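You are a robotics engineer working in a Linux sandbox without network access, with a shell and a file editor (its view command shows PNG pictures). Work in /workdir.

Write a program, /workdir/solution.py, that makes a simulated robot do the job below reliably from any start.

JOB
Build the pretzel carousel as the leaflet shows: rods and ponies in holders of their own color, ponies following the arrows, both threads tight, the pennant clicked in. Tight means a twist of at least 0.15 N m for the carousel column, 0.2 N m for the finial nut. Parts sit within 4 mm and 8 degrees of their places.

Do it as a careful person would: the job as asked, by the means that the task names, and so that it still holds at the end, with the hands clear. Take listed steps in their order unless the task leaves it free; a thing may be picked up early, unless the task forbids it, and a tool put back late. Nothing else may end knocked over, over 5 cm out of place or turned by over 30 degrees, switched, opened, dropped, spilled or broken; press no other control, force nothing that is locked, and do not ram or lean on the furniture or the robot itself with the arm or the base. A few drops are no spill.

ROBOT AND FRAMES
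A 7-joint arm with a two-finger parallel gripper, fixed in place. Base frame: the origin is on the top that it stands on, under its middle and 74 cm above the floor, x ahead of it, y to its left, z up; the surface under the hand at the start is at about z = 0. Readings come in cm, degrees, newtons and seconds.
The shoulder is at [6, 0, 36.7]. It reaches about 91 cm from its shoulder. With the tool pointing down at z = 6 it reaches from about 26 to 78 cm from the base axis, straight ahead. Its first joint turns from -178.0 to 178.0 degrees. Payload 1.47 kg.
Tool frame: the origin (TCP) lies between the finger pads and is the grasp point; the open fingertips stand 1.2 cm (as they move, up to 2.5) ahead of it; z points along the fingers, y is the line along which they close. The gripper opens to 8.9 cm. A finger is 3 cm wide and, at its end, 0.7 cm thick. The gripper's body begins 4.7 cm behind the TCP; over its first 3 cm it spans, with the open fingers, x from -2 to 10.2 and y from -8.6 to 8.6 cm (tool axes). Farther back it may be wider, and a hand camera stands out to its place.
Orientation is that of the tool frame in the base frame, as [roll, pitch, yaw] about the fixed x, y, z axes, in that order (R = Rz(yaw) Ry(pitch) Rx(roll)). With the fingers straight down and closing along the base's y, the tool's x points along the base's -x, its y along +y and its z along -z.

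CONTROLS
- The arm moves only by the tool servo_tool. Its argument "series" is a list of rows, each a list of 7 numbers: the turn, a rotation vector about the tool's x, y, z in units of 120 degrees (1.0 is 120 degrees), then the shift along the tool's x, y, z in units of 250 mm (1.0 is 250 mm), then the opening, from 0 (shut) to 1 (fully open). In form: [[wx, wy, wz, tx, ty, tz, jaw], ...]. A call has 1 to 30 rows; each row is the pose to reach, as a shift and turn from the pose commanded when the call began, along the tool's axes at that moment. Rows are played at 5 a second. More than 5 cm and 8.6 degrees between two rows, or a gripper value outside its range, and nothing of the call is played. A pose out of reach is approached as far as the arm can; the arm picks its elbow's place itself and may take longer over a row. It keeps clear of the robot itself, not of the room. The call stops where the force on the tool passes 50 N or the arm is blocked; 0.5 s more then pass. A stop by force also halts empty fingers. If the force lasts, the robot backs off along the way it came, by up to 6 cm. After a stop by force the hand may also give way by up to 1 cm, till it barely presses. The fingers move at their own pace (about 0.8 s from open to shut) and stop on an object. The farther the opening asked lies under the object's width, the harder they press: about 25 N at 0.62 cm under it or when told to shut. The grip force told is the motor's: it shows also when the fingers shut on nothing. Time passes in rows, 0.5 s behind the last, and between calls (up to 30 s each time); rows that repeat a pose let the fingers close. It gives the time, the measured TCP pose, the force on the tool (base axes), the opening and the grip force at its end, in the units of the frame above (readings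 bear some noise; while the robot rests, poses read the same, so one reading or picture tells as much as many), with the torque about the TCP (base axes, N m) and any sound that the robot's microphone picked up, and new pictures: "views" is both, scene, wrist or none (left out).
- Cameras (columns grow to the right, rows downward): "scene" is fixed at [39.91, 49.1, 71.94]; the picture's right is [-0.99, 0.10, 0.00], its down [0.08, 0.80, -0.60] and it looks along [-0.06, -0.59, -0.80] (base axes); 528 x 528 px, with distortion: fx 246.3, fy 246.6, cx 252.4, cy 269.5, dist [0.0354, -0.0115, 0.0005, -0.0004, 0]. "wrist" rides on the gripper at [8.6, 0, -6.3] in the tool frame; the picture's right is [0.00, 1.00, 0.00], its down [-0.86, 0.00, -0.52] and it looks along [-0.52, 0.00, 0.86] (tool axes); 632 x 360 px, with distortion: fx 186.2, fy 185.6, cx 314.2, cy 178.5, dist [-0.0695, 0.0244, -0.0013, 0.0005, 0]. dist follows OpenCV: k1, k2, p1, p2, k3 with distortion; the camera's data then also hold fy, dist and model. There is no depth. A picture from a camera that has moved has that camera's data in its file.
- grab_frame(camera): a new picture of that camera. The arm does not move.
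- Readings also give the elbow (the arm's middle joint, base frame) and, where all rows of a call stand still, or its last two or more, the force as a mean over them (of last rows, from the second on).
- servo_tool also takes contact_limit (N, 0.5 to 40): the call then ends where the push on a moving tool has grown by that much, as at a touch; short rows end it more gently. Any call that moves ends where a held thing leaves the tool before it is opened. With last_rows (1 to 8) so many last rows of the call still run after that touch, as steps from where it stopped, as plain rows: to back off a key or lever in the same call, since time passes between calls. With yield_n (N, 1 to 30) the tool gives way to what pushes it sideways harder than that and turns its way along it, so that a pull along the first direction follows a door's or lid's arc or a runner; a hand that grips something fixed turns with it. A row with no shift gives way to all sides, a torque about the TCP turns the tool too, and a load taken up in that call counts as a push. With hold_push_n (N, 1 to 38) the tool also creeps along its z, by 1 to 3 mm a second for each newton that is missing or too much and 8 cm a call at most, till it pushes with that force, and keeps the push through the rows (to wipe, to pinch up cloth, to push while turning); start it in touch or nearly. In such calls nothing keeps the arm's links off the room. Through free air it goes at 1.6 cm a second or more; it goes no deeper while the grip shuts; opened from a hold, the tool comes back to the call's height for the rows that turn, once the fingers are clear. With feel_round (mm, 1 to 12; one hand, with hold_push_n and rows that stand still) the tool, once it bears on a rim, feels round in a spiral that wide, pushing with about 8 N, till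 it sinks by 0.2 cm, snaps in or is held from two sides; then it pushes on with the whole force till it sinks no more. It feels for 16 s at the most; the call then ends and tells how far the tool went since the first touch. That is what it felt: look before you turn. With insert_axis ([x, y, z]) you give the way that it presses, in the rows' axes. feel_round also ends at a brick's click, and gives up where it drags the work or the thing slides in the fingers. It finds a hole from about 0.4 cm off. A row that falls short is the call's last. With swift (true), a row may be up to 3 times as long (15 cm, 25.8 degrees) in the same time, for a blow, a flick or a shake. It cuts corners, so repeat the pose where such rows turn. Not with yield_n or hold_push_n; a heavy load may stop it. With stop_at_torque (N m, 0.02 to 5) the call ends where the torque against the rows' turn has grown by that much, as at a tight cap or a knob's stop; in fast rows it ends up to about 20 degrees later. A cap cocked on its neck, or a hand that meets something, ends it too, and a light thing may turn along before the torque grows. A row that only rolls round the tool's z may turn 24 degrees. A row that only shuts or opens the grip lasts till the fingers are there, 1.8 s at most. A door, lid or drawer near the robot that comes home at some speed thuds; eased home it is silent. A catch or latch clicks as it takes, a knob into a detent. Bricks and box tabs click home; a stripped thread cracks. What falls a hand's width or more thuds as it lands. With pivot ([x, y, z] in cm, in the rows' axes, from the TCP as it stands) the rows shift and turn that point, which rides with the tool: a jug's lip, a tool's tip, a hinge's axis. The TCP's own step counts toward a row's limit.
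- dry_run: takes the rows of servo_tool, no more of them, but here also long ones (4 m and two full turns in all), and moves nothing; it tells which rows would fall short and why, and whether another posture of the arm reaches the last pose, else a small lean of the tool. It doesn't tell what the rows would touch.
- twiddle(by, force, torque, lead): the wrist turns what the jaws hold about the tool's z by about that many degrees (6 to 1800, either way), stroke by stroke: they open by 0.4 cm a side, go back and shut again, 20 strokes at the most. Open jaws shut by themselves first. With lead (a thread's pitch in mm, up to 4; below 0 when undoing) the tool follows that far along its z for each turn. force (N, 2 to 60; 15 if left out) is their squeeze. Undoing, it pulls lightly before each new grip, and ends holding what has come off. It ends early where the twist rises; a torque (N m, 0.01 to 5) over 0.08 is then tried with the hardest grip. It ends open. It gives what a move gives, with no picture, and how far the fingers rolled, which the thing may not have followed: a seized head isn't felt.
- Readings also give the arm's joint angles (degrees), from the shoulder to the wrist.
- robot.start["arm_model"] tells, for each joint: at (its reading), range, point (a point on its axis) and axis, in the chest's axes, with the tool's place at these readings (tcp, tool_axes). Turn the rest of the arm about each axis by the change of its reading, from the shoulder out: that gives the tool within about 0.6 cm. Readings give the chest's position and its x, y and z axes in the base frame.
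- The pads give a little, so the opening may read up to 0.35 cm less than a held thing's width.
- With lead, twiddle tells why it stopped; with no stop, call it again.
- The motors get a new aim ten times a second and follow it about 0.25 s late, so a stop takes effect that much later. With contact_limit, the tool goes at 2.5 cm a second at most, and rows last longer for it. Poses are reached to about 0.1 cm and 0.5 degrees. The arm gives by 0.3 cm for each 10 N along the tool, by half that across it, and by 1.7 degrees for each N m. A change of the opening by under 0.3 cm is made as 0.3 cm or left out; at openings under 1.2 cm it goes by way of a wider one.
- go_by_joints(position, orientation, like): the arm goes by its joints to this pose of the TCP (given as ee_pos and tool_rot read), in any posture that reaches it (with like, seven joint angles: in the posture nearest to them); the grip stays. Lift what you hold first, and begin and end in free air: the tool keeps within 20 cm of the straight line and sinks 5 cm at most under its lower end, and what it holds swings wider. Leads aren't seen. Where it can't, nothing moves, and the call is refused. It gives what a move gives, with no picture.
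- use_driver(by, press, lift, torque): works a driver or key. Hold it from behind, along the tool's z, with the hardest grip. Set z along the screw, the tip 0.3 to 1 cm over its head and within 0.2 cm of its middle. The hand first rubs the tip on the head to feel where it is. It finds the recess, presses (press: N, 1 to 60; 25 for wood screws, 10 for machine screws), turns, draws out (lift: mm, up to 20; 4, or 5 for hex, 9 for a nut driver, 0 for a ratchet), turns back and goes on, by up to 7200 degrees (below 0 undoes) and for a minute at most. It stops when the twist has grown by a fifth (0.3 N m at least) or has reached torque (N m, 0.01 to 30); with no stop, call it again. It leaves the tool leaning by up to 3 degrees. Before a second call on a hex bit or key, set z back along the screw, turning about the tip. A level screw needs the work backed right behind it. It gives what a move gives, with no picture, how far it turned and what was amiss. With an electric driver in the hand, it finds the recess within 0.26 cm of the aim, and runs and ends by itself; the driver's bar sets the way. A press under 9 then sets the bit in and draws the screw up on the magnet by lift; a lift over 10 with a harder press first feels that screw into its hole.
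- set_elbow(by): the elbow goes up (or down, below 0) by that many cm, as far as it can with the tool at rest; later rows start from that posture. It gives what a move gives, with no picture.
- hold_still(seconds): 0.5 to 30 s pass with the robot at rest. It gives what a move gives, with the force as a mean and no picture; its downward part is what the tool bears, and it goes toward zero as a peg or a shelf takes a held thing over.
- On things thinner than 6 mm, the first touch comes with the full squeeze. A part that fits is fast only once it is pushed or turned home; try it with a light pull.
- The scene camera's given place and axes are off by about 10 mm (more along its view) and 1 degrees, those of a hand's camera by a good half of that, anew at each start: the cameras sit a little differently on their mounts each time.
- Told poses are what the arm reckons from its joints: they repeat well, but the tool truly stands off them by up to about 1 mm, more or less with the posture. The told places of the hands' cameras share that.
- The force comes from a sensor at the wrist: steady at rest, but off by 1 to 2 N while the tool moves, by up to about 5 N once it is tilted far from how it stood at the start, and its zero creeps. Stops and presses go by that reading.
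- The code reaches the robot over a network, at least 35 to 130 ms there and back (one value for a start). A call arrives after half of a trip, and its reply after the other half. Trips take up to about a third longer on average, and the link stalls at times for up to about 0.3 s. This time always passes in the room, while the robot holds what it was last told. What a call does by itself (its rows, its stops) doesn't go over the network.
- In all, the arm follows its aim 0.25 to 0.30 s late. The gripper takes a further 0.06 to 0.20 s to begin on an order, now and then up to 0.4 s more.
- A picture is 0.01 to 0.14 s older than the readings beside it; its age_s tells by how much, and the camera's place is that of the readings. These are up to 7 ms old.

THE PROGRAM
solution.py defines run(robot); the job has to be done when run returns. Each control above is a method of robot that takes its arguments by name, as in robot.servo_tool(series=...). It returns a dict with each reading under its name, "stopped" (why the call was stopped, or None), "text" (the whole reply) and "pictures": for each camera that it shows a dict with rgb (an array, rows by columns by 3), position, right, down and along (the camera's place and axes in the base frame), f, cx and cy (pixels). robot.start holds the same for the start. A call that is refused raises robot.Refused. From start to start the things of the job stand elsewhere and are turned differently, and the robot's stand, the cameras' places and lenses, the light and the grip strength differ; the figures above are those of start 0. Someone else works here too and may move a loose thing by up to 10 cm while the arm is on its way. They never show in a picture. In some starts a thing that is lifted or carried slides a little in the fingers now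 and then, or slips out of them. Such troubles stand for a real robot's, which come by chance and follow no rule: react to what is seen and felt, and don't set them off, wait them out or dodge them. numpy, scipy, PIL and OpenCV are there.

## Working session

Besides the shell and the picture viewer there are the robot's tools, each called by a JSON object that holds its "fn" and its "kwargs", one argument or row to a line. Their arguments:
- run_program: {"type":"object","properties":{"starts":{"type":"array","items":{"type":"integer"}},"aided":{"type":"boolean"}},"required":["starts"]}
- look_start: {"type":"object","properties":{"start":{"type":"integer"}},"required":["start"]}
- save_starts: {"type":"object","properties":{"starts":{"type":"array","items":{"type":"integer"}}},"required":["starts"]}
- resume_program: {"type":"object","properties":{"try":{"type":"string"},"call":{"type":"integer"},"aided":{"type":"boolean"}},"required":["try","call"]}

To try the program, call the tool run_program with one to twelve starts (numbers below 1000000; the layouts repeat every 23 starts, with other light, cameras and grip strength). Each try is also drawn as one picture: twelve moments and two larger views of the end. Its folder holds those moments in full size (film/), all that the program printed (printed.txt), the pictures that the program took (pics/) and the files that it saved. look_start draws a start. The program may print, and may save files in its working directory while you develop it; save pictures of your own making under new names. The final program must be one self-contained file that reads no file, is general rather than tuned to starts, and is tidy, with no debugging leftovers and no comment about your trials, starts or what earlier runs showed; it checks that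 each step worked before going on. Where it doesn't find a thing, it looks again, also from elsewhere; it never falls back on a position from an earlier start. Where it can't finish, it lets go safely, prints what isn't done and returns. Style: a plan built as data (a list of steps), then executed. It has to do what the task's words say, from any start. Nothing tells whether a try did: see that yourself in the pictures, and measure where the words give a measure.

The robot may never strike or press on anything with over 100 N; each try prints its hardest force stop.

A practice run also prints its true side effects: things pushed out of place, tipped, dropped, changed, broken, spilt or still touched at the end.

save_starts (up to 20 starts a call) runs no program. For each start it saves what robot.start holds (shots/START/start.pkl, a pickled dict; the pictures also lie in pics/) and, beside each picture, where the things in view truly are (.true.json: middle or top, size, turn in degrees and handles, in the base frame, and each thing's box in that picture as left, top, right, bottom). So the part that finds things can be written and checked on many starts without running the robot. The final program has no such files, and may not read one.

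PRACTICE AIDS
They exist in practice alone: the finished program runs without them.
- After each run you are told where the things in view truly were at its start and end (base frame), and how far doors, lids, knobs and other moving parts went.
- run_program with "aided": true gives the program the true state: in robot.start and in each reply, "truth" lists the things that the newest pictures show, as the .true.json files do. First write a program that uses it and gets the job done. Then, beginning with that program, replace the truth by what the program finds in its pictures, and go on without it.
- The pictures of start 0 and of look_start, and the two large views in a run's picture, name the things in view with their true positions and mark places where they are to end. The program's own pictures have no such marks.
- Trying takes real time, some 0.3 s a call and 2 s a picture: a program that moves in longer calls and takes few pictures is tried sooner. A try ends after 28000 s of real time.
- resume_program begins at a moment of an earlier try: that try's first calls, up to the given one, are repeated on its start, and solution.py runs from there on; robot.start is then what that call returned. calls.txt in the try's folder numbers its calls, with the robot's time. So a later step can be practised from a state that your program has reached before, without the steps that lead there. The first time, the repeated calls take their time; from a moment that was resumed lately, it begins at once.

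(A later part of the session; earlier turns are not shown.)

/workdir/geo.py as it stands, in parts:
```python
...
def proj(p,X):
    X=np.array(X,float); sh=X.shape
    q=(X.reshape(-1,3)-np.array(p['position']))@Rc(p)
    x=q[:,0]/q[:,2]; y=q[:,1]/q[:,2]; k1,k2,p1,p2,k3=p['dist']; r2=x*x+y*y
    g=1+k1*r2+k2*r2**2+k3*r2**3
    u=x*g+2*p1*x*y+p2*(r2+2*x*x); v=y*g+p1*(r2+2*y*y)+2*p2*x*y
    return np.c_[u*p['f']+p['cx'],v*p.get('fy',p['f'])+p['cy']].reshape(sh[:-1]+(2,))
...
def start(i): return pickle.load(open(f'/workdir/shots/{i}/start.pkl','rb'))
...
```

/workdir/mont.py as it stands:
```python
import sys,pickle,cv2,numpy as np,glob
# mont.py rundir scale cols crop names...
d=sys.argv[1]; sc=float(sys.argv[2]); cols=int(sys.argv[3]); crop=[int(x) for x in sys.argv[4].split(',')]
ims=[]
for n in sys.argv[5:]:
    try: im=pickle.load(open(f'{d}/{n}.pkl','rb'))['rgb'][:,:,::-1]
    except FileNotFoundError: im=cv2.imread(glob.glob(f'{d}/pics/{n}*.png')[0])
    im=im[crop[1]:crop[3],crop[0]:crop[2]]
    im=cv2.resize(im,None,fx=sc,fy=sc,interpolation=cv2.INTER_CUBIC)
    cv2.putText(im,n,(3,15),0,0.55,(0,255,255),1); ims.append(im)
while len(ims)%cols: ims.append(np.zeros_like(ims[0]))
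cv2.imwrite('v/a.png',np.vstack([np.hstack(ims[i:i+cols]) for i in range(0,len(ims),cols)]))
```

View /workdir/v/a.png

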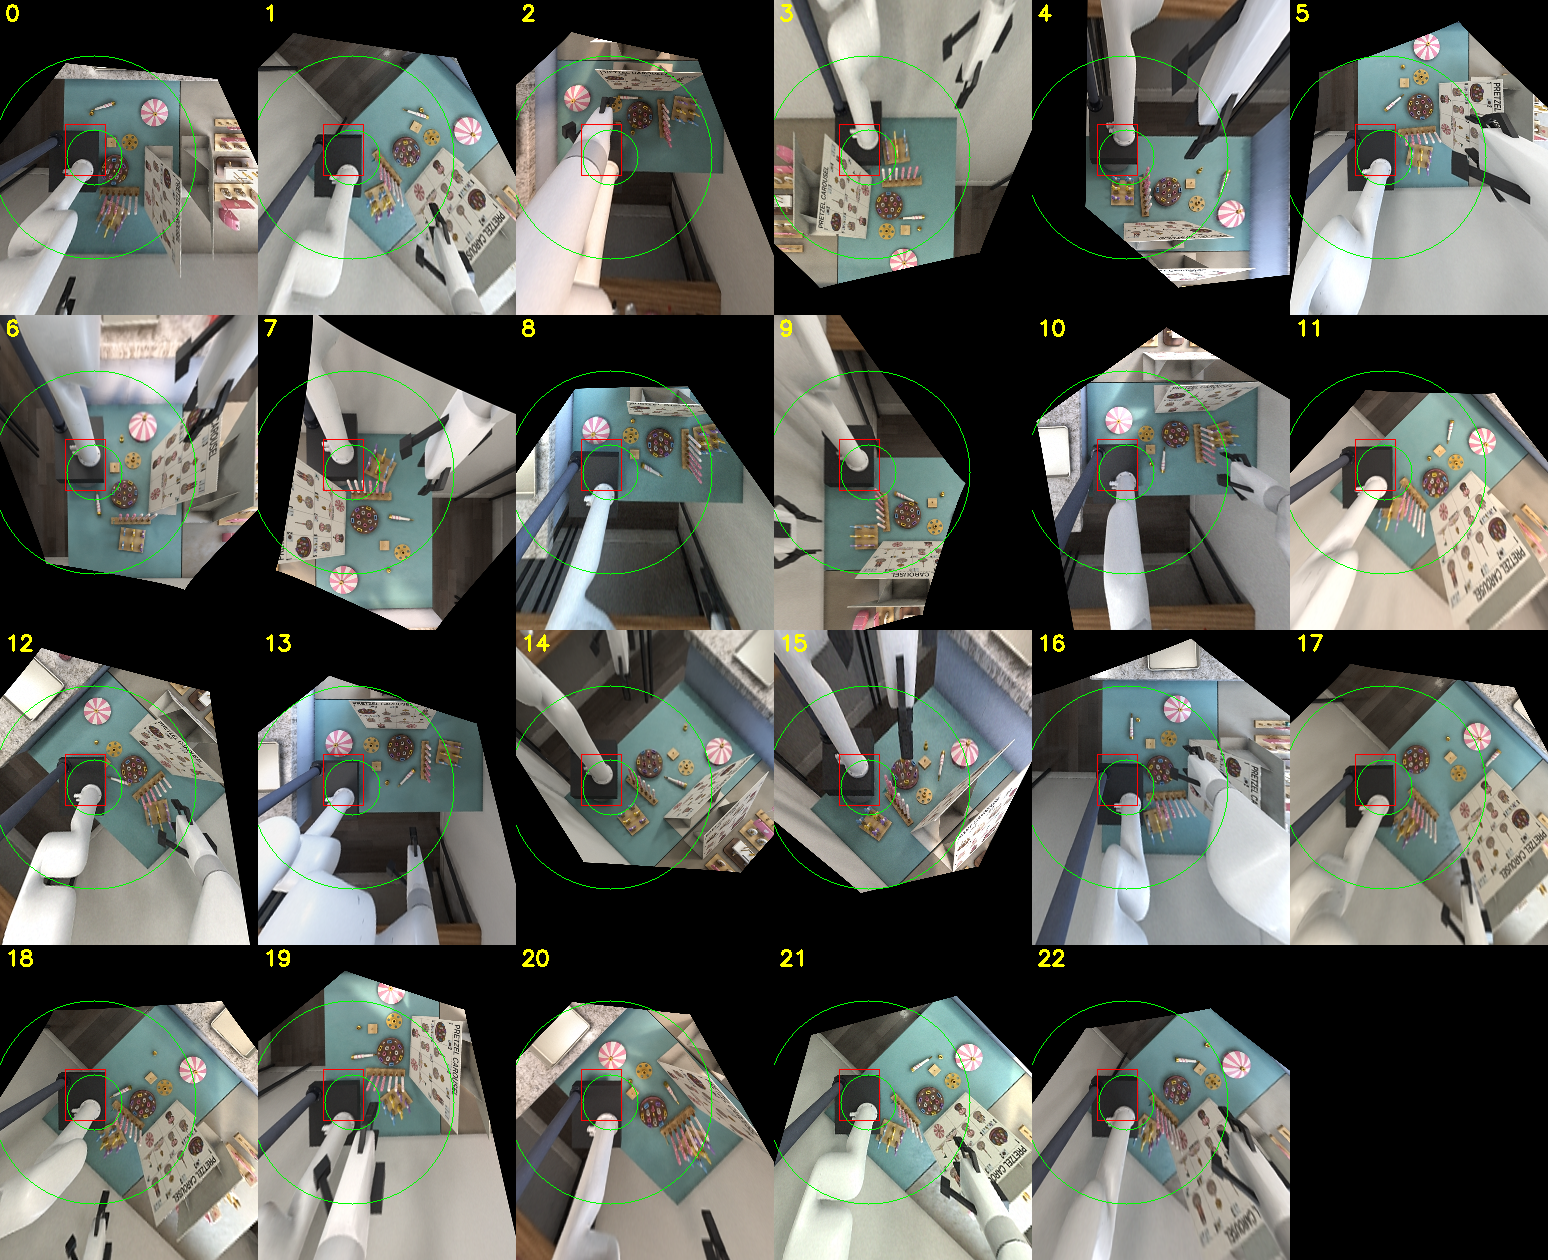

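```bash
cd /workdir; mkdir -p src; cat > src/a_kin.py <<'E'
# ---------------------------------------------------------------- frames

UP = np.array([0.0, 0.0, 1.0])


def rot(axis, deg):
    """Rotation matrix about 'x', 'y' or 'z'."""
    c, s = math.cos(math.radians(deg)), math.sin(math.radians(deg))
    if axis == "x":
        return np.array([[1, 0, 0], [0, c, -s], [0, s, c]])
    if axis == "y":
        return np.array([[c, 0, s], [0, 1, 0], [-s, 0, c]])
    return np.array([[c, -s, 0], [s, c, 0], [0, 0, 1]])


def frame(p=(0, 0, 0), R=None):
    T = np.eye(4)
    T[:3, 3] = p
    if R is not None:
        T[:3, :3] = R
    return T


def flat(x, y, yaw=0.0, z=0.0):
    """Frame of something that stands upright."""
    return frame((x, y, z), rot("z", yaw))


def inv(T):
    return frame(-T[:3, :3].T @ T[:3, 3], T[:3, :3].T)


def apply(T, P):
    return np.asarray(P, float) @ T[:3, :3].T + T[:3, 3]


def shifted(T, d):
    return frame(T[:3, 3] + d, T[:3, :3])


def heading(v):
    return math.degrees(math.atan2(v[1], v[0]))


def yaw_of(T):
    return heading(T[:3, 0])


def wrap(deg, period=360.0):
    return (deg + period / 2) % period - period / 2


def polar(r, deg, z=0.0):
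    return np.array([r * math.cos(math.radians(deg)), r * math.sin(math.radians(deg)), z])


def norm(v):
    return float(np.linalg.norm(v))


def turn_between(A, B):
    """Angle between two frames, in degrees."""
    return math.degrees(math.acos(np.clip((np.trace(A[:3, :3].T @ B[:3, :3]) - 1) / 2, -1, 1)))


def blend(A, B, t):
    w = Rotation.from_matrix(A[:3, :3].T @ B[:3, :3]).as_rotvec()
    return frame(A[:3, 3] + t * (B[:3, 3] - A[:3, 3]), A[:3, :3] @ Rotation.from_rotvec(t * w).as_matrix())


def hand_pose(p, side, lean=0.0):
    """Tool frame at p. The camera stands toward the heading 'side'; lean > 0 tips the hand toward it."""
    return frame(p, rot("z", side) @ rot("y", lean) @ np.diag([1.0, -1.0, -1.0]))


# ---------------------------------------------------------------- kinematics

class Kinematics:
    """Batched forward and inverse kinematics from the robot's own arm model."""

    def __init__(self, start):
        model = start["arm_model"]
        chest = np.array(start["chest position"], float)
        self.limits = np.array(model["range"], float)
        self.axes = np.array(model["axis"], float)
        self.axes /= np.linalg.norm(self.axes, axis=1, keepdims=True)
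        self.points = np.array(model["point"], float) + chest
        u, _, vt = np.linalg.svd(np.array(model["tool_axes"], float).T)
        self.tool = frame(np.array(model["tcp"], float) + chest, u @ vt)
        links = self.links(-np.array([model["at"]], float))[0]
        self.axes = np.einsum("jab,jb->ja", links[:, :3, :3], self.axes)
        self.points = np.einsum("jab,jb->ja", links[:, :3, :3], self.points) + links[:, :3, 3]
        self.tool = links[6] @ self.tool
        self.shoulder = self.points[0]

    def links(self, Q):
        """Motion of each link from the posture with all joints at zero: (n, 7, 4, 4)."""
        a = np.radians(Q)[..., None, None]
        K = np.cross(np.eye(3)[None], self.axes[:, None, :])
        R = np.eye(3) + np.sin(a) * K + (1 - np.cos(a)) * (K @ K)
        T = np.zeros((len(Q), 7, 4, 4))
        T[..., :3, :3] = R
        T[..., :3, 3] = self.points - (R @ self.points[..., None])[..., 0]
        T[..., 3, 3] = 1
        for j in range(1, 7):
            T[:, j] = T[:, j - 1] @ T[:, j]
        return T

    def forward(self, Q):
        return self.links(np.atleast_2d(Q))[:, 6] @ self.tool

    def refine(self, Q, goals, rounds=14):
        """Newton steps toward the goals with the upper arm's roll (joint 3) held; gives postures and success."""
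        Q = np.array(Q, float)
        free = [0, 1, 3, 4, 5, 6]
        error = np.zeros(len(Q))
        todo = np.arange(len(Q))
        for _ in range(rounds):
            L = self.links(Q[todo])
            T = L[:, 6] @ self.tool
            G = goals[todo]
            e = np.c_[G[:, :3, 3] - T[:, :3, 3],
                      20 * Rotation.from_matrix(G[:, :3, :3] @ T[:, :3, :3].transpose(0, 2, 1)).as_rotvec()]
            error[todo] = np.linalg.norm(e, axis=1)
            left = error[todo] > 0.02
            if not left.any():
                break
            todo, L, T, e = todo[left], L[left], T[left], e[left]
            w = (L[..., :3, :3] @ self.axes[..., None])[..., 0]
            o = (L[..., :3, :3] @ self.points[..., None])[..., 0] + L[..., :3, 3]
            J = np.concatenate([np.cross(w, T[:, None, :3, 3] - o), 20 * w], axis=2)[:, free]
            step = np.linalg.solve(J @ J.transpose(0, 2, 1) + 0.5 * np.eye(6), J @ e[..., None])[..., 0]
            step *= np.minimum(1, 0.6 / (np.abs(step).max(axis=1, keepdims=True) + 1e-9))
            Q[np.ix_(todo, free)] += np.degrees(step)
        return Q, error < 0.05

    def solve(self, goals, roll=0.0):
        """Postures with the elbow up that reach the goals."""
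        goals = np.asarray(goals)
        d = goals[:, :3, 3] - 18 * goals[:, :3, 2] - self.shoulder
        Q = np.tile([0.0, 15.0, roll, 110.0, 0.0, 55.0, 0.0], (len(goals), 1))
        Q[:, 0] = np.degrees(np.arctan2(d[:, 1], d[:, 0])) - roll
        M = self.forward(Q)[:, :3, :3].transpose(0, 2, 1) @ goals[:, :3, :3]
        Q[:, 6] = np.degrees(np.arctan2(M[:, 1, 0] - M[:, 0, 1], M[:, 0, 0] + M[:, 1, 1]))
        Q, ok = self.refine(Q, goals, 25)
        Q[:, [0, 4, 6]] = wrap(Q[:, [0, 4, 6]])
        return Q, ok

    def slack(self, Q):
        """Degrees left to the nearest joint limit."""
        return np.minimum(Q - self.limits[:, 0], self.limits[:, 1] - Q).min(axis=-1)


E
cat > src/0_head.py <<'E'
import math

import cv2
import numpy as np
from scipy import ndimage, optimize
from scipy.spatial.transform import Rotation

E
cat src/0_head.py src/a_kin.py > lib.py; python3 -c "
from lib import *
import geo,time
np.set_printoptions(precision=2,suppress=True,linewidth=150)
s=geo.start(0); K=Kinematics(s)
print(K.points,K.axes,K.tool)
for i in range(0,23,4):
    t=geo.start(i); print(K.forward(t['joint angles'])[0,:3,3]-t['ee_pos'],end=' ')
print()
for z in (8,15):
  for lean in (60,45,30,15,0,-15,-30,-45):
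    r=np.arange(5,92,0.5)
    G=np.array([hand_pose((6+x,0,z),0,lean) for x in r])
    t0=time.time();Q,ok=K.solve(G); ok&=K.slack(Q)>2
    print(z,lean,r[ok].min(),r[ok].max(),Q[ok][0],Q[ok][-1],round(time.time()-t0,3))
"
```

```text
[[  6.01   0.01  36.71]
 [  6.01   0.01  36.71]
 [  6.     0.01  66.01]
 [ 11.26   0.01  66.01]
 [  3.51   0.   100.26]
 [  3.51   0.   100.26]
 [ -4.09   0.01 109.96]] [[ 0.  0.  1.]
 [-0.  1.  0.]
 [ 0. -0.  1.]
 [-0.  1.  0.]
 [ 0. -0.  1.]
 [-0.  1.  0.]
 [ 0. -0.  1.]] [[ -1.     0.     0.    -4.09]
 [ -0.    -1.    -0.     0.01]
 [  0.    -0.     1.   124.94]
 [  0.     0.     0.     1.  ]]
[-0.01  0.01  0.04] [ 0.03  0.07 -0.  ] [0.04 0.06 0.  ] [-0.03  0.02 -0.03] [0.01 0.01 0.03] [0.03 0.03 0.03] 
8 60 5.0 46.5 [ -0.04  23.45   0.   159.32  -0.04  57.22   0.  ] [ -0.01  85.17   0.    29.1   -0.01 125.7   -0.01] 0.023
8 45 5.0 52.5 [ -0.05   7.77   0.   171.98  -0.04  45.25  -0.  ] [ -0.01  82.17   0.    28.22  -0.01 114.58  -0.01] 0.016
8 30 8.5 59.0 [ -0.06  -4.83   0.   178.5   -0.03  36.32  -0.02] [ -0.01  80.21   0.    28.01  -0.01 101.75  -0.01] 0.016
8 15 15.5 65.5 [ -0.05  -7.12   0.   178.22  -0.01  23.89  -0.03] [-0.01 76.42  0.   33.99 -0.01 84.56 -0.01] 0.015
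8 0 21.5 72.0 [ -0.02  -3.14   0.   178.92   0.06   4.22  -0.07] [-0.01 76.67  0.   35.38 -0.   67.92 -0.01] 0.014
8 -15 26.5 78.0 [ -0.06   8.9    0.   178.89  -0.05 -22.79  -0.01] [-0.01 80.15  0.   33.57  0.   51.25 -0.02] 0.013
8 -30 28.5 82.5 [ -0.07  30.57   0.   178.49  -0.04 -59.06  -0.04] [-0.01 83.2   0.   35.06  0.01 31.71 -0.02] 0.014
8 -45 30.0 85.5 [ -0.07  55.56   0.   171.86  -0.05 -92.43  -0.05] [-0.01 92.14  0.   27.66  0.03 15.19 -0.04] 0.013
15 60 5.0 47.0 [ -0.04   4.11   0.   162.95  -0.03  72.94  -0.01] [ -0.01  76.54   0.    33.56  -0.01 129.87  -0.01] 0.017
15 45 5.0 52.5 [ -0.05 -16.94   0.   173.81  -0.02  68.13  -0.02] [ -0.01  72.65   0.    34.35  -0.01 117.97  -0.01] 0.015
15 30 8.5 59.0 [ -0.05 -32.49   0.   178.53  -0.02  63.95  -0.03] [ -0.01  74.01   0.    28.01  -0.01 107.94  -0.01] 0.014
15 15 15.0 65.5 [ -0.04 -35.2    0.   178.61  -0.    51.58  -0.04] [-0.01 70.89  0.   32.73 -0.01 91.35 -0.01] 0.014
15 0 22.0 72.5 [ -0.04 -30.41   0.   178.47   0.01  31.93  -0.05] [-0.01 77.23  0.   22.91 -0.   79.75 -0.01] 0.014
15 -15 28.5 78.5 [ -0.02 -19.2    0.   178.34   0.07   5.85  -0.08] [-0.01 75.75  0.   30.2   0.   59.03 -0.01] 0.016
15 -30 33.0 83.5 [ -0.08  -2.37   0.   178.53  -0.1  -26.15   0.03] [-0.01 78.59  0.   32.01  0.01 39.37 -0.02] 0.013
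15 -45 34.0 87.0 [ -0.07  22.19   0.   178.36  -0.05 -65.56  -0.02] [-0.01 86.99  0.   25.49  0.02 22.49 -0.03] 0.012
```

```bash
cd /workdir; cat > xl.py <<'E'
import sys; sys.path.insert(0,'/workdir')
import pickle
from lib import *
def P(*a):
    with open('log.txt','a') as f: print(*a,file=f)
def rpy(r): return Rotation.from_euler('xyz',r,degrees=True).as_matrix()
SKIP=('time','ee_pos','tool_rot','contact_force','torque','gripper_width','gripper_force','joint angles','elbow','chest position','chest axes',"joints allow a turn about the tool's z of",'stops so far')
class A:
    def __init__(s,robot):
        import geo
        s.r=robot; s.last=robot.start; s.jaw=min(1,s.last['gripper_width']/8.9); s.K=Kinematics(robot.start if 'arm_model' in robot.start else geo.start(0))
    @property
    def p(s): return np.array(s.last['ee_pos'])
    @property
    def R(s): return rpy(s.last['tool_rot'])
    @property
    def T(s): return frame(s.p,s.R)
    def call(s,name,tag='',**k):
        l=s.last=getattr(s.r,name)(**k)
        P(name[:5],tag,'t',l['time'],l['ee_pos'],l['tool_rot'],'F',l['contact_force'],'T',l['torque'],'w',l['gripper_width'],l['gripper_force'],'q',[round(x) for x in l['joint angles']])
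        t=[x for x in s.last['text'].split('\n') if x.split(':')[0] not in SKIP]
        if t: P('   ',t)
        return s.last
    def move(s,T,jaw=None,step=4.,hold=1,views='none',tag='',turn=8.,**k):
        if jaw is not None: s.jaw=jaw
        while True:
            D=inv(s.T)@T; d=D[:3,3]; w=Rotation.from_matrix(D[:3,:3]).as_rotvec(degrees=True)
            n=int(max(1,np.ceil(np.linalg.norm(d)/step),np.ceil(np.linalg.norm(w)/turn)))
            m=min(n,30-hold)
            rows=[[*(w*i/n/120),*(d*i/n/25),s.jaw] for i in range(1,m+1)]
            rows+=[rows[-1]]*hold
            s.call('servo_tool',tag,series=[[float(x) for x in r] for r in rows],views=views if m==n else 'none',**k)
            if m==n or s.last['stopped']: return s.last
    def by(s,d,**k): return s.move(shifted(s.T,d),**k)
    def go(s,T,roll=0,tag=''):
        Q,ok=s.K.solve([T],roll)
        if not ok[0]: P('IK FAIL',T[:3,3])
        try:
            return s.call('go_by_joints',tag+' like %s'%np.round(Q[0]),position=[float(x) for x in T[:3,3]],orientation=[float(x) for x in Rotation.from_matrix(T[:3,:3]).as_euler('xyz',degrees=True)],like=[float(x) for x in Q[0]])
        except s.r.Refused as e: P('REFUSED',e,Q)
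    def grip(s,cm,n=1,**k):
        s.jaw=cm/8.9
        return s.call('servo_tool','grip',series=[[0,0,0,0,0,0,s.jaw]]*n,views='none',**k)
    def snap(s,name,cam='wrist'):
        r=s.r.grab_frame(camera=cam)
        d=dict(r['pictures'][cam]); d['ee_pos']=s.last['ee_pos']; d['tool_rot']=s.last['tool_rot']; d['w']=s.last['gripper_width']; d['truth']=r.get('truth'); d['q']=s.last['joint angles']
        pickle.dump(d,open(name+'.pkl','wb'))
        return d
def campose(target,side,lean,dist):
    T=hand_pose((0,0,0),side,lean); R=T[:3,:3]
    T[:3,3]=np.array(target)-R@np.array([-0.5155,0,0.8569])*dist-R@np.array([8.6,0,-6.3])
    return T
E
cat > solution.py <<'E'
import sys; sys.path.insert(0,'/workdir')
from xl import *
def run(robot):
    a=A(robot)
    a.go(hand_pose((45,0,35),-90))
    a.go(hand_pose((40,0,35),0))
    a.snap('s0','scene')
    a.go(hand_pose((30,-35,30),-50))
    def look(n,t,side,lean,d):
        a.go(campose(t,side,lean,d)); a.snap(n)
    # start 6: ponies yaw -97, purple (37.1,-52.8); blue (25.2,-51.3)
    look('pony0',(31.7,-47.8,5),-7,-15,20)
    look('pony1',(37.1,-52.8,5),-7,0,14)
    look('pony2',(37.1,-52.8,5),-7,20,14)
    look('pony3',(37.1,-52.8,5),-7,35,14)
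    a.by([0,0,15])
    a.go(hand_pose((30,-50,28),-100))
    look('pony4',(25.2,-51.3,5),173,0,14)
    look('pony5',(25.2,-51.3,5),173,25,14)
    look('pony6',(25.2,-51.3,5),173,40,14)
    look('pen0',(19.7,-34.7,4),180,25,14)
    look('pen1',(19.7,-34.7,4),-150,10,15)
    a.by([0,0,15])
    a.go(hand_pose((25,-45,25),-90))
    for w in (8.9,5.4,3,0.8):
        a.grip(w,3); a.snap(f'g{w}','scene'); a.snap(f'gw{w}')
    a.go(hand_pose((25,-45,25),0)); a.snap('g_b','scene')
    a.go(hand_pose((26.4,-17.1,25),-40))
    a.grip(4)
    a.move(hand_pose((26.4,-17.1,9),-40))
    a.snap('b0')
    a.move(hand_pose((26.4+4*math.cos(math.radians(-31)),-17.1+4*math.sin(math.radians(-31)),8),-31))
    a.grip(3.6)
    a.by([0,0,-3],contact_limit=8)
    a.grip(0,3); a.snap('b1')
    a.by([0,0,1],step=0.5); a.call('hold_still',seconds=1)
    a.by([2,0,0],step=0.5); a.call('hold_still',seconds=1)
    a.by([5,0,0],step=0.5); a.snap('b2'); a.snap('b3','scene')
    a.by([0,0,-1],step=0.5,contact_limit=8); a.grip(3.6); a.by([0,0,15])
E
```

```text
(no output)
```

{"fn": "run_program", "kwargs": {
  "starts": [6],
  "aided": true
}}

```text
start 6: the program ran to its end; ended at 63 s after 59 calls; force stops 0; side effects: none; picture: runs/006_start6/film.png
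truly, at the start (base frame, cm): carousel base middle [26.4, -17.1, 2.1], turned 179.0 degrees; rod guide middle [32.5, 6.6, 1.0], turned -67.0 degrees; pink pretzel rod middle [23.5, -34.7, 7.4], turned 90.0 degrees; white pretzel rod middle [34.9, -34.6, 7.4], turned 90.0 degrees; pink pretzel rod middle [27.3, -34.7, 7.4], turned 90.0 degrees; white pretzel rod middle [38.7, -34.6, 7.4], turned 90.0 degrees; pink pretzel rod middle [31.1, -34.6, 7.4], turned 90.0 degrees; white pretzel rod middle [42.5, -34.6, 7.4], turned 90.0 degrees; blue pony middle [26.3, -42.8, 4.0], turned -97.0 degrees; yellow pony middle [32.2, -43.5, 4.0], turned -97.0 degrees; purple pony middle [38.2, -44.3, 4.0], turned -97.0 degrees; blue pony middle [25.2, -51.3, 4.0], turned -97.0 degrees; yellow pony middle [31.1, -52.1, 4.0], turned -97.0 degrees; purple pony middle [37.1, -52.8, 4.0], turned -97.0 degrees; striped canopy middle [38.9, 27.8, 2.9], turned 102.0 degrees; carousel column middle [8.4, -22.1, 1.1], turned 97.0 degrees
truly, at the end (base frame, cm): carousel base middle [33.1, -17.5, 2.1], turned -175.0 degrees; rod guide middle [32.5, 6.6, 1.0], turned -67.0 degrees; pink pretzel rod middle [23.5, -34.7, 7.4], turned 90.0 degrees; white pretzel rod middle [34.9, -34.6, 7.4], turned 90.0 degrees; pink pretzel rod middle [27.3, -34.7, 7.4], turned 90.0 degrees; white pretzel rod middle [38.7, -34.6, 7.4], turned 90.0 degrees; pink pretzel rod middle [31.1, -34.6, 7.4], turned 90.0 degrees; white pretzel rod middle [42.5, -34.6, 7.4], turned 90.0 degrees; blue pony middle [26.3, -42.8, 4.0], turned -97.0 degrees; yellow pony middle [32.2, -43.5, 4.0], turned -97.0 degrees; purple pony middle [38.2, -44.3, 4.0], turned -97.0 degrees; blue pony middle [25.2, -51.3, 4.0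], turned -97.0 degrees; yellow pony middle [31.1, -52.1, 4.0], turned -97.0 degrees; purple pony middle [37.1, -52.8, 4.0], turned -97.0 degrees; striped canopy middle [38.9, 27.8, 2.9], turned 102.0 degrees; carousel column middle [8.4, -22.1, 1.1], turned 97.0 degrees
```

```bash
cd /workdir; cut -c1-230 runs/006_start6/log.txt | sed -n '1,6p;30,60p'; python3 mont.py runs/006_start6 2 3 186,60,446,290 pony0 pony1 pony3 pony5 pony6 pen0
```

```text
go_by  like [  0. -16.   0. 130.   0.  66.  90.] t 2.9 [45.01, -0.02, 34.98] [-179.9, 0.0, -89.9] F [0.0, -0.1, 0.1] T [0.02, -0.01, 0.0] w 8.88 0.1 q [-1, -16, 0, 130, 0, 66, 90]
go_by  like [  0. -26.   0. 138.   0.  68.   0.] t 5.4 [39.96, 0.05, 35.01] [-179.8, -0.1, 0.0] F [0.3, 0.0, 0.1] T [0.0, 0.03, 0.0] w 8.88 0.1 q [0, -26, 0, 138, 0, 68, 0]
go_by  like [-56.  -7.   0. 129.   0.  58.  -6.] t 7.4 [29.85, -35.1, 29.93] [-179.6, 0.2, -50.0] F [-0.1, -0.2, -0.1] T [0.03, 0.0, 0.0] w 8.88 0.1 q [-53, -7, -3, 129, 0, 58, -6]
go_by  like [-66.  22.   0. 120.  25.  32. -79.] t 9.6 [30.52, -47.65, 15.93] [180.0, -15.2, -7.0] F [1.1, 0.0, -0.3] T [0.01, 0.14, -0.01] w 8.88 0.0 q [-66, 22, 0, 120, 25, 32, -79]
go_by  like [-61.  42.   0.  94.   0.  44. -54.] t 11.1 [35.72, -52.63, 10.66] [179.9, 0.2, -6.9] F [-0.3, -0.3, 0.0] T [0.04, -0.03, 0.0] w 8.88 0.0 q [-60, 42, 0, 94, 0, 44, -54]
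go_by  like [-54.  56.   0.  68. -15.  70. -40.] t 12.6 [37.72, -52.85, 10.85] [-179.7, 20.2, -6.9] F [-1.5, -0.2, 0.4] T [0.01, -0.22, -0.02] w 8.88 0.0 q [-53, 56, -1, 68, -14, 71, -40]
    ['mean force: [-0.05, -0.34, -0.09]']
servo  t 43.6 [26.27, -17.09, 9.03] [-179.9, 0.0, -39.9] F [0.1, -0.2, 0.0] T [0.03, 0.01, 0.0] w 4.0 0.1 q [-38, 0, -2, 170, 1, 10, -1]
servo  t 44.9 [29.91, -19.19, 7.93] [179.9, 0.3, -31.3] F [-0.1, -0.3, 0.1] T [0.03, -0.01, 0.0] w 4.0 0.1 q [-38, 8, -1, 161, 0, 11, -7]
servo grip t 45.9 [29.9, -19.19, 7.92] [179.9, 0.3, -31.3] F [-0.1, -0.1, 0.0] T [0.01, -0.02, 0.0] w 3.6 0.1 q [-38, 8, -1, 161, 0, 11, -7]
    ['mean force: [-0.12, -0.15, -0.03]']
servo  t 47.9 [29.88, -19.19, 5.06] [-180.0, 0.3, -31.3] F [-1.2, -0.1, 2.7] T [0.06, -0.06, 0.02] w 3.6 0.0 q [-38, 16, 0, 160, 0, 4, -8]
servo grip t 49.5 [29.93, -19.19, 5.12] [180.0, 0.2, -31.1] F [-0.3, 1.5, 5.7] T [0.1, -0.05, 0.02] w 2.04 28.0 q [-38, 16, 0, 160, 0, 4, -8]
    ['mean force: [-0.42, 1.22, 5.06]']
servo  t 50.8 [29.77, -19.18, 5.69] [180.0, 0.2, -31.1] F [-1.5, -0.2, -9.0] T [-0.04, -0.05, 0.12] w 2.0 28.2 q [-38, 14, 0, 161, 0, 5, -8]
hold_  t 52.3 [29.82, -19.2, 5.73] [180.0, 0.3, -31.1] F [-1.9, 0.0, -8.7] T [0.06, 0.01, 0.12] w 2.0 28.1 q [-38, 14, 0, 160, 0, 6, -8]
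    ['mean force: [-1.82, 0.02, -8.69]']
servo  t 53.9 [31.85, -19.23, 6.0] [180.0, 0.3, -31.1] F [-1.7, -1.0, -8.1] T [0.14, -0.04, 0.13] w 2.04 27.8 q [-36, 15, 0, 158, 0, 8, -6]
hold_  t 55.5 [31.85, -19.23, 6.0] [180.0, 0.3, -31.1] F [-1.0, -1.2, -7.8] T [0.08, -0.07, 0.12] w 2.04 27.9 q [-36, 15, 0, 158, 0, 8, -6]
    ['mean force: [-1.22, -1.1, -7.86]']
servo  t 58.3 [36.87, -19.25, 6.01] [180.0, 0.3, -31.2] F [-1.1, -0.3, -8.1] T [0.08, -0.05, 0.07] w 2.08 27.8 q [-32, 19, 0, 150, 0, 12, -1]
servo  t 59.8 [36.99, -19.32, 5.52] [180.0, 0.2, -31.2] F [0.6, -1.4, -6.1] T [-0.09, 0.05, 0.1] w 2.08 28.0 q [-32, 20, 0, 149, 0, 11, -1]
    ["stopped in row 4: the force on the tool changed by as much as was asked; the commanded pose now lies on the row's line, as far along as the tool got"]
servo grip t 61.0 [36.99, -19.32, 5.52] [180.0, 0.2, -31.2] F [0.1, -0.3, 0.1] T [0.04, 0.02, -0.01] w 3.56 0.0 q [-32, 20, 0, 149, 0, 11, -1]
    ['mean force: [-0.06, -0.51, -1.04]']
servo  t 62.6 [36.99, -19.28, 20.49] [180.0, 0.2, -31.2] F [0.1, -0.4, -0.2] T [0.05, 0.01, -0.01] w 3.56 0.1 q [-31, -8, -1, 148, 0, 40, 0]
```

View /workdir/v/a.png

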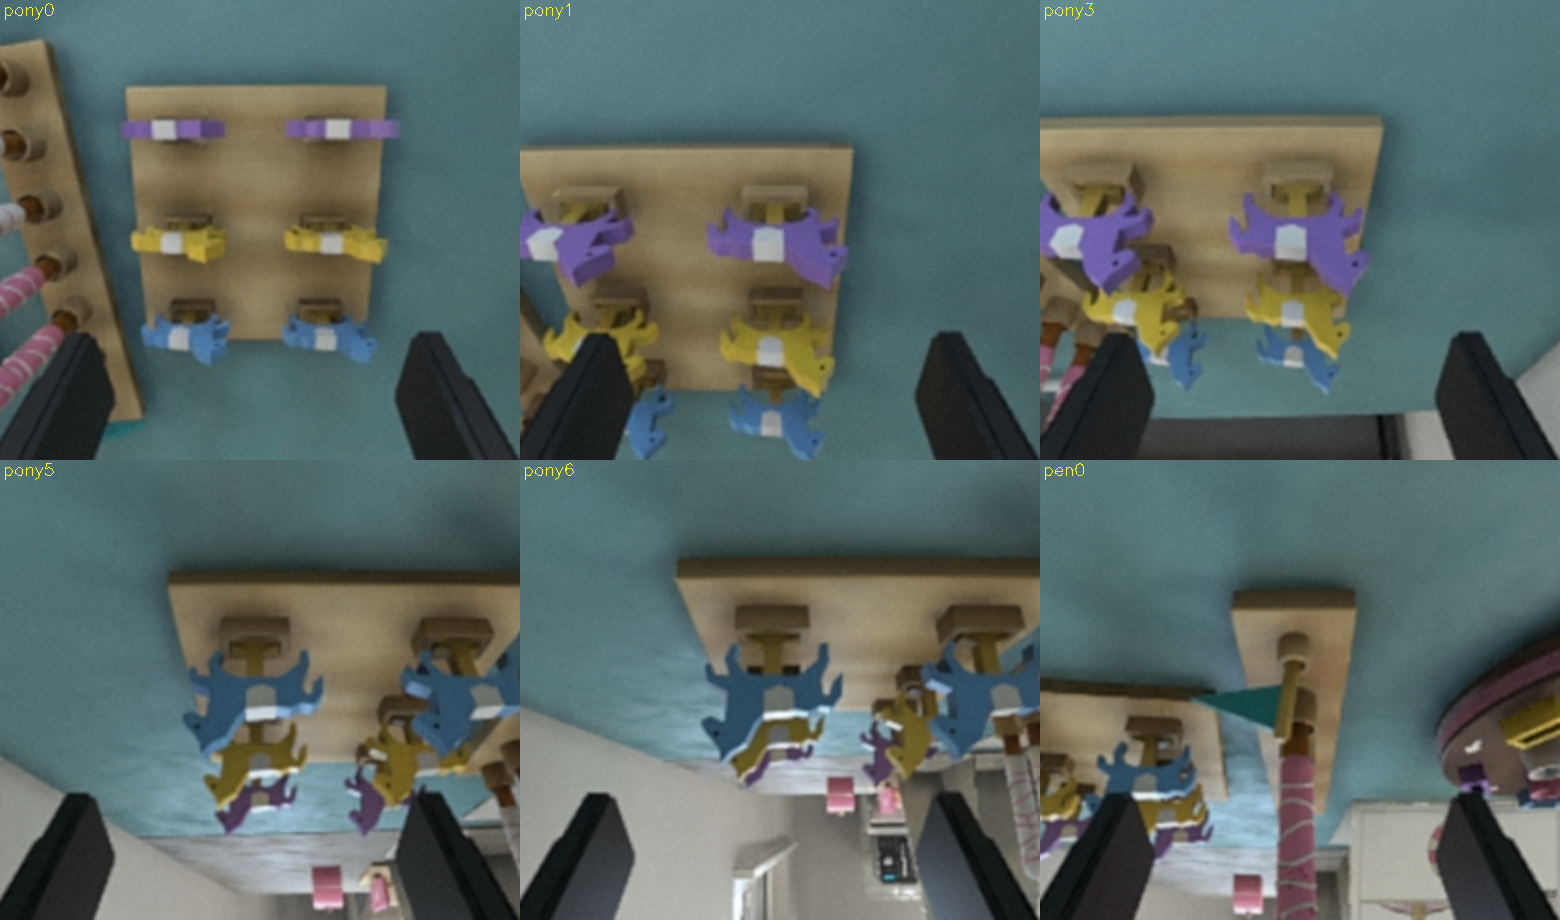

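```bash
cd /workdir; cat >> geo.py <<'E'
def load(run,n):
    import glob
    return pickle.load(open(glob.glob(f'/workdir/runs/{run}*/{n}.pkl')[0],'rb'))
def plane(p,o,u,v,u0,u1,v0,v1,s,grid=1.0,label=''):
    U,V=np.meshgrid(np.arange(u0,u1,s),np.arange(v1,v0,-s))
    uv=proj(p,np.array(o,float)+U[...,None]*np.array(u,float)+V[...,None]*np.array(v,float)).astype(np.float32)
    im=cv2.remap(p['rgb'],uv[...,0],uv[...,1],cv2.INTER_CUBIC)[:,:,::-1].copy()
    if grid:
        g=im.copy()
        for a in np.arange(np.ceil(u0/grid)*grid,u1,grid):
            x=int(round((a-u0)/s)); cv2.line(g,(x,0),(x,len(im)),(0,255,0) if a else (0,0,255),1); cv2.putText(im,'%g'%a,(x+2,12),0,0.4,(255,255,255),1)
        for a in np.arange(np.ceil(v0/grid)*grid,v1,grid):
            y=int(round((v1-a)/s)); cv2.line(g,(0,y),(im.shape[1],y),(0,255,0) if a else (0,0,255),1); cv2.putText(im,'%g'%a,(2,y-2),0,0.4,(255,255,255),1)
        im=cv2.addWeighted(im,0.7,g,0.3,0)
    cv2.putText(im,label,(30,30),0,0.6,(0,255,255),1)
    return im
E
python3 -c "
from geo import *
from xl import *
ims=[]
for n,ang in (('g8.9',0),('g5.4',0),('g0.8',0),('g_b',1)):
    p=load('006',n); T=frame(p['ee_pos'],rpy(p['tool_rot']))
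    ims.append(plane(p,T[:3,3],T[:3,1],-T[:3,2],-11,11,-4,22,0.06,2,n) if ang else plane(p,T[:3,3],T[:3,1],-T[:3,2],-11,11,-4,22,0.06,2,n))
cv2.imwrite('v/a.png',np.hstack(ims))
print(p['position'])
"; python3 -c "
from geo import *
ims=[load('006',n)['rgb'][:,:,::-1] for n in ('g8.9','g0.8','g_b')]
cv2.imwrite('v/b.png',np.hstack(ims))"
```

```text
[ 22.13 -49.26  55.84]
```

View /workdir/v/b.png

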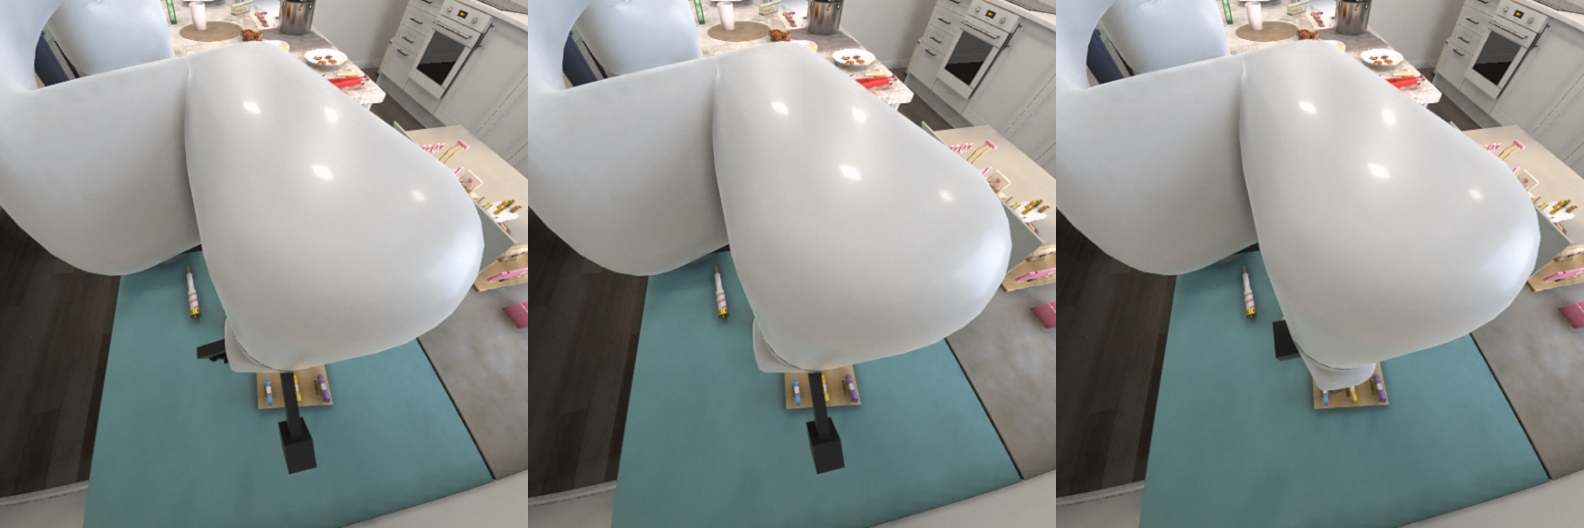

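```bash
cd /workdir; cat > solution.py <<'E'
import sys; sys.path.insert(0,'/workdir')
from xl import *
def run(robot):
    a=A(robot)
    c=robot.start['pictures']['scene']; cp=np.array(c['position'])
    a.go(hand_pose((45,0,35),-90))
    a.go(hand_pose((40,0,35),0))
    # start 21: camera at (22,49,72)
    p=np.array([36,36,42.])
    v=p-cp; v/=norm(v)
    side=heading(v)
    lean=-60
    a.go(hand_pose((36,20,42),0,-20))
    a.go(hand_pose(p+[0,0,0],side+180,-50)); 
    for w in (8.9,5.4,3,0.8):
        a.grip(w,3); a.snap(f'g{w}','scene'); a.snap(f'gw{w}')
    a.move(a.T@frame(R=rot('z',90))); a.snap('g_b','scene')
    a.grip(8.9,3); a.snap('g_c','scene')
    a.go(hand_pose((40,10,35),0))
    b=(47.1,1.3,3)
    k=0
    for side,lean,d in ((0,-31,20),(0,0,17),(70,0,17),(140,0,17),(140,20,17),(70,-20,24),(-70,0,20),(-140,0,17),(-140,20,20)):
        if k==6: a.go(hand_pose((45,0,25),0))
        a.go(campose(b,side,lean,d)); a.snap(f'c{k}'); k+=1
    a.by([0,0,15])
    a.go(hand_pose((30,-20,30),-40))
    def look(n,t,side,lean,d):
        a.go(campose(t,side,lean,d)); a.snap(n)
    look('pony0',(20.1,-22.2,5),-23,-15,22)
    look('pony1',(23.9,-28.5,5),-23,0,14)
    a.by([0,0,15])
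    a.go(hand_pose((32,-7,28),-50))
    look('rod0',(31.8,-7,13),-50,-15,17)
    a.by([0,0,5])
    look('rod1',(31.8,-7,10),40,0,20)
    a.by([0,0,5])
    a.move(hand_pose((36,-1,20),40,30))
    look('rod2',(29.4,-4,7),40,30,19)
    look('rod3',(24.5,2,5),40,30,16)
    a.by([3,3,10])
    a.go(hand_pose((45,25,25),90))
    look('col0',(41.9,27,1),122,-31,16)
    look('col1',(41.9,27,1),122,10,16)
    look('nut0',(55.7,32.5,1),122,30,15)
    look('nut1',(55.7,32.5,1),122,0,13)
    look('can0',(73.7,31.1,4),122,20,22)
    a.by([-5,0,10])
    look('gui0',(63.4,14.5,1),122,0,14)
    look('gui1',(63.4,14.5,1),122,25,14)
    a.by([-5,0,10])
E
```

```text
(no output)
```

{"fn": "run_program", "kwargs": {
  "starts": [21]
}}

```text
start 21: the program ran to its end; ended at 92 s after 77 calls; force stops 0; side effects: none; picture: runs/007_start21/film.png
truly, at the start (base frame, cm): carousel base middle [47.1, 1.3, 2.1], turned -136.0 degrees; rod guide middle [63.4, 14.5, 1.0], turned -121.0 degrees; pink pretzel rod middle [25.7, 0.3, 7.4], turned 40.0 degrees; white pretzel rod middle [33.1, -8.4, 7.4], turned 40.0 degrees; pink pretzel rod middle [28.2, -2.6, 7.4], turned 40.0 degrees; white pretzel rod middle [35.5, -11.3, 7.4], turned 40.0 degrees; pink pretzel rod middle [30.6, -5.5, 7.4], turned 40.0 degrees; white pretzel rod middle [38.0, -14.2, 7.4], turned 40.0 degrees; blue pony middle [16.3, -15.8, 4.0], turned -113.0 degrees; yellow pony middle [21.8, -18.2, 4.0], turned -113.0 degrees; purple pony middle [27.3, -20.6, 4.0], turned -113.0 degrees; blue pony middle [12.9, -23.7, 4.0], turned -113.0 degrees; yellow pony middle [18.4, -26.1, 4.0], turned -113.0 degrees; purple pony middle [23.9, -28.5, 4.0], turned -113.0 degrees; striped canopy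 middle [73.7, 31.1, 2.9], turned 48.0 degrees; carousel column middle [41.9, 27.0, 1.1], turned 32.0 degrees
truly, at the end (base frame, cm): carousel base middle [47.1, 1.3, 2.1], turned -136.0 degrees; rod guide middle [63.4, 14.5, 1.0], turned -121.0 degrees; pink pretzel rod middle [25.7, 0.3, 7.4], turned 40.0 degrees; white pretzel rod middle [33.1, -8.4, 7.4], turned 40.0 degrees; pink pretzel rod middle [28.2, -2.6, 7.4], turned 40.0 degrees; white pretzel rod middle [35.5, -11.3, 7.4], turned 40.0 degrees; pink pretzel rod middle [30.6, -5.5, 7.4], turned 40.0 degrees; white pretzel rod middle [38.0, -14.2, 7.4], turned 40.0 degrees; blue pony middle [16.3, -15.8, 4.0], turned -113.0 degrees; yellow pony middle [21.8, -18.2, 4.0], turned -113.0 degrees; purple pony middle [27.3, -20.6, 4.0], turned -113.0 degrees; blue pony middle [12.9, -23.7, 4.0], turned -113.0 degrees; yellow pony middle [18.4, -26.1, 4.0], turned -113.0 degrees; purple pony middle [23.9, -28.5, 4.0], turned -113.0 degrees; striped canopy middle [73.7, 31.1, 2.9], turned 48.0 degrees; carousel column middle [41.9, 27.0, 1.1], turned 32.0 degrees
```

```bash
cd /workdir; grep -E "REFUSED|FAIL|stopped" runs/007_start21/log.txt | cut -c1-250; python3 -c "
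from geo import *
from xl import *
ims=[]
for n,ang in (('g8.9',0),('g3',0),('g0.8',0),('g_b',1)):
    p=load('007',n); T=frame(p['ee_pos'],rpy(p['tool_rot']))
    ims.append(plane(p,T[:3,3],T[:3,0 if ang else 1],-T[:3,2],-10+2*ang,10+2*ang,-4,20,0.05,2,n))
    print(apply(inv(T),p['position']))
cv2.imwrite('v/a.png',np.hstack(ims))
"
```

```text
IK FAIL [70.06016162 36.92495905 14.85735662]
REFUSED it found no way there; nothing moved [[ 36.14107116  76.04164753   0.          27.26699847 -19.80291502
[35.16850152 -0.11138264 -4.75337716]
[35.16850152 -0.11138264 -4.75337716]
[35.16850152 -0.11138264 -4.75337716]
[ 2.24858540e-02 -3.51537404e+01 -4.60598882e+00]
```

View /workdir/v/a.png

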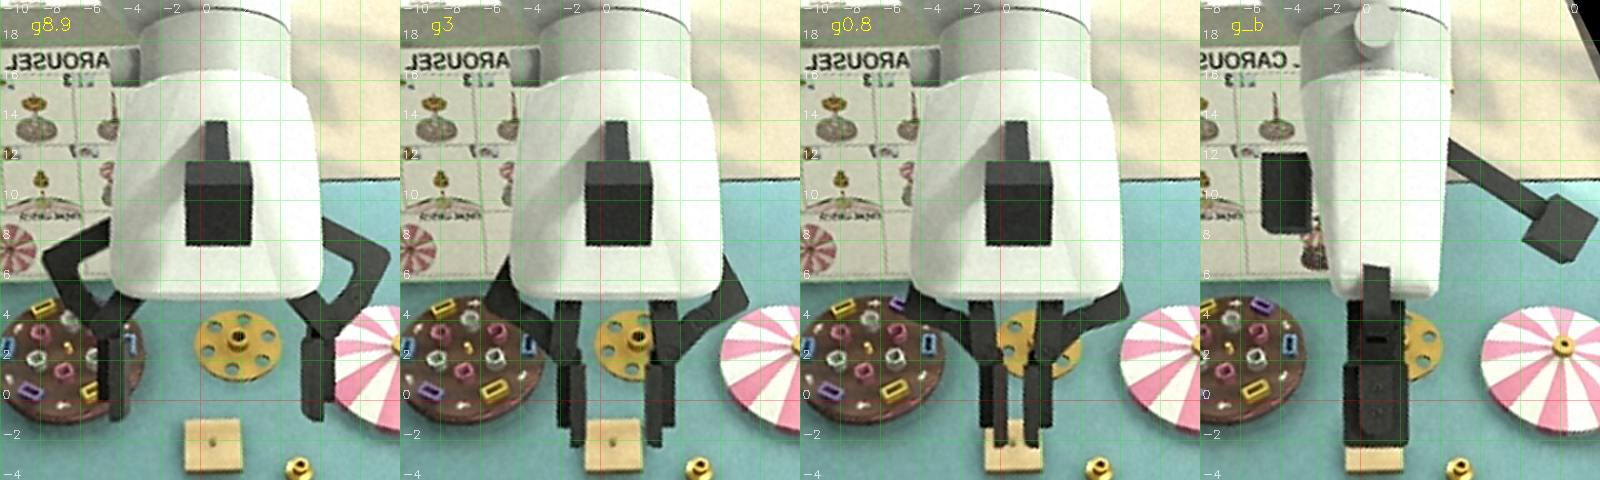

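```bash
cd /workdir; python3 -c "
from geo import *
from xl import *
B=flat(47.1,1.3,-136)
p=load('007','c0')
ims=[plane(p,B[:3,3]+[0,0,z],B[:3,0],B[:3,1],-10,10,-10,10,0.026,1,'z=%g'%z) for z in (2.6,4.0)]
cv2.imwrite('v/a.png',np.hstack(ims))
"
```

```text
(no output)
```

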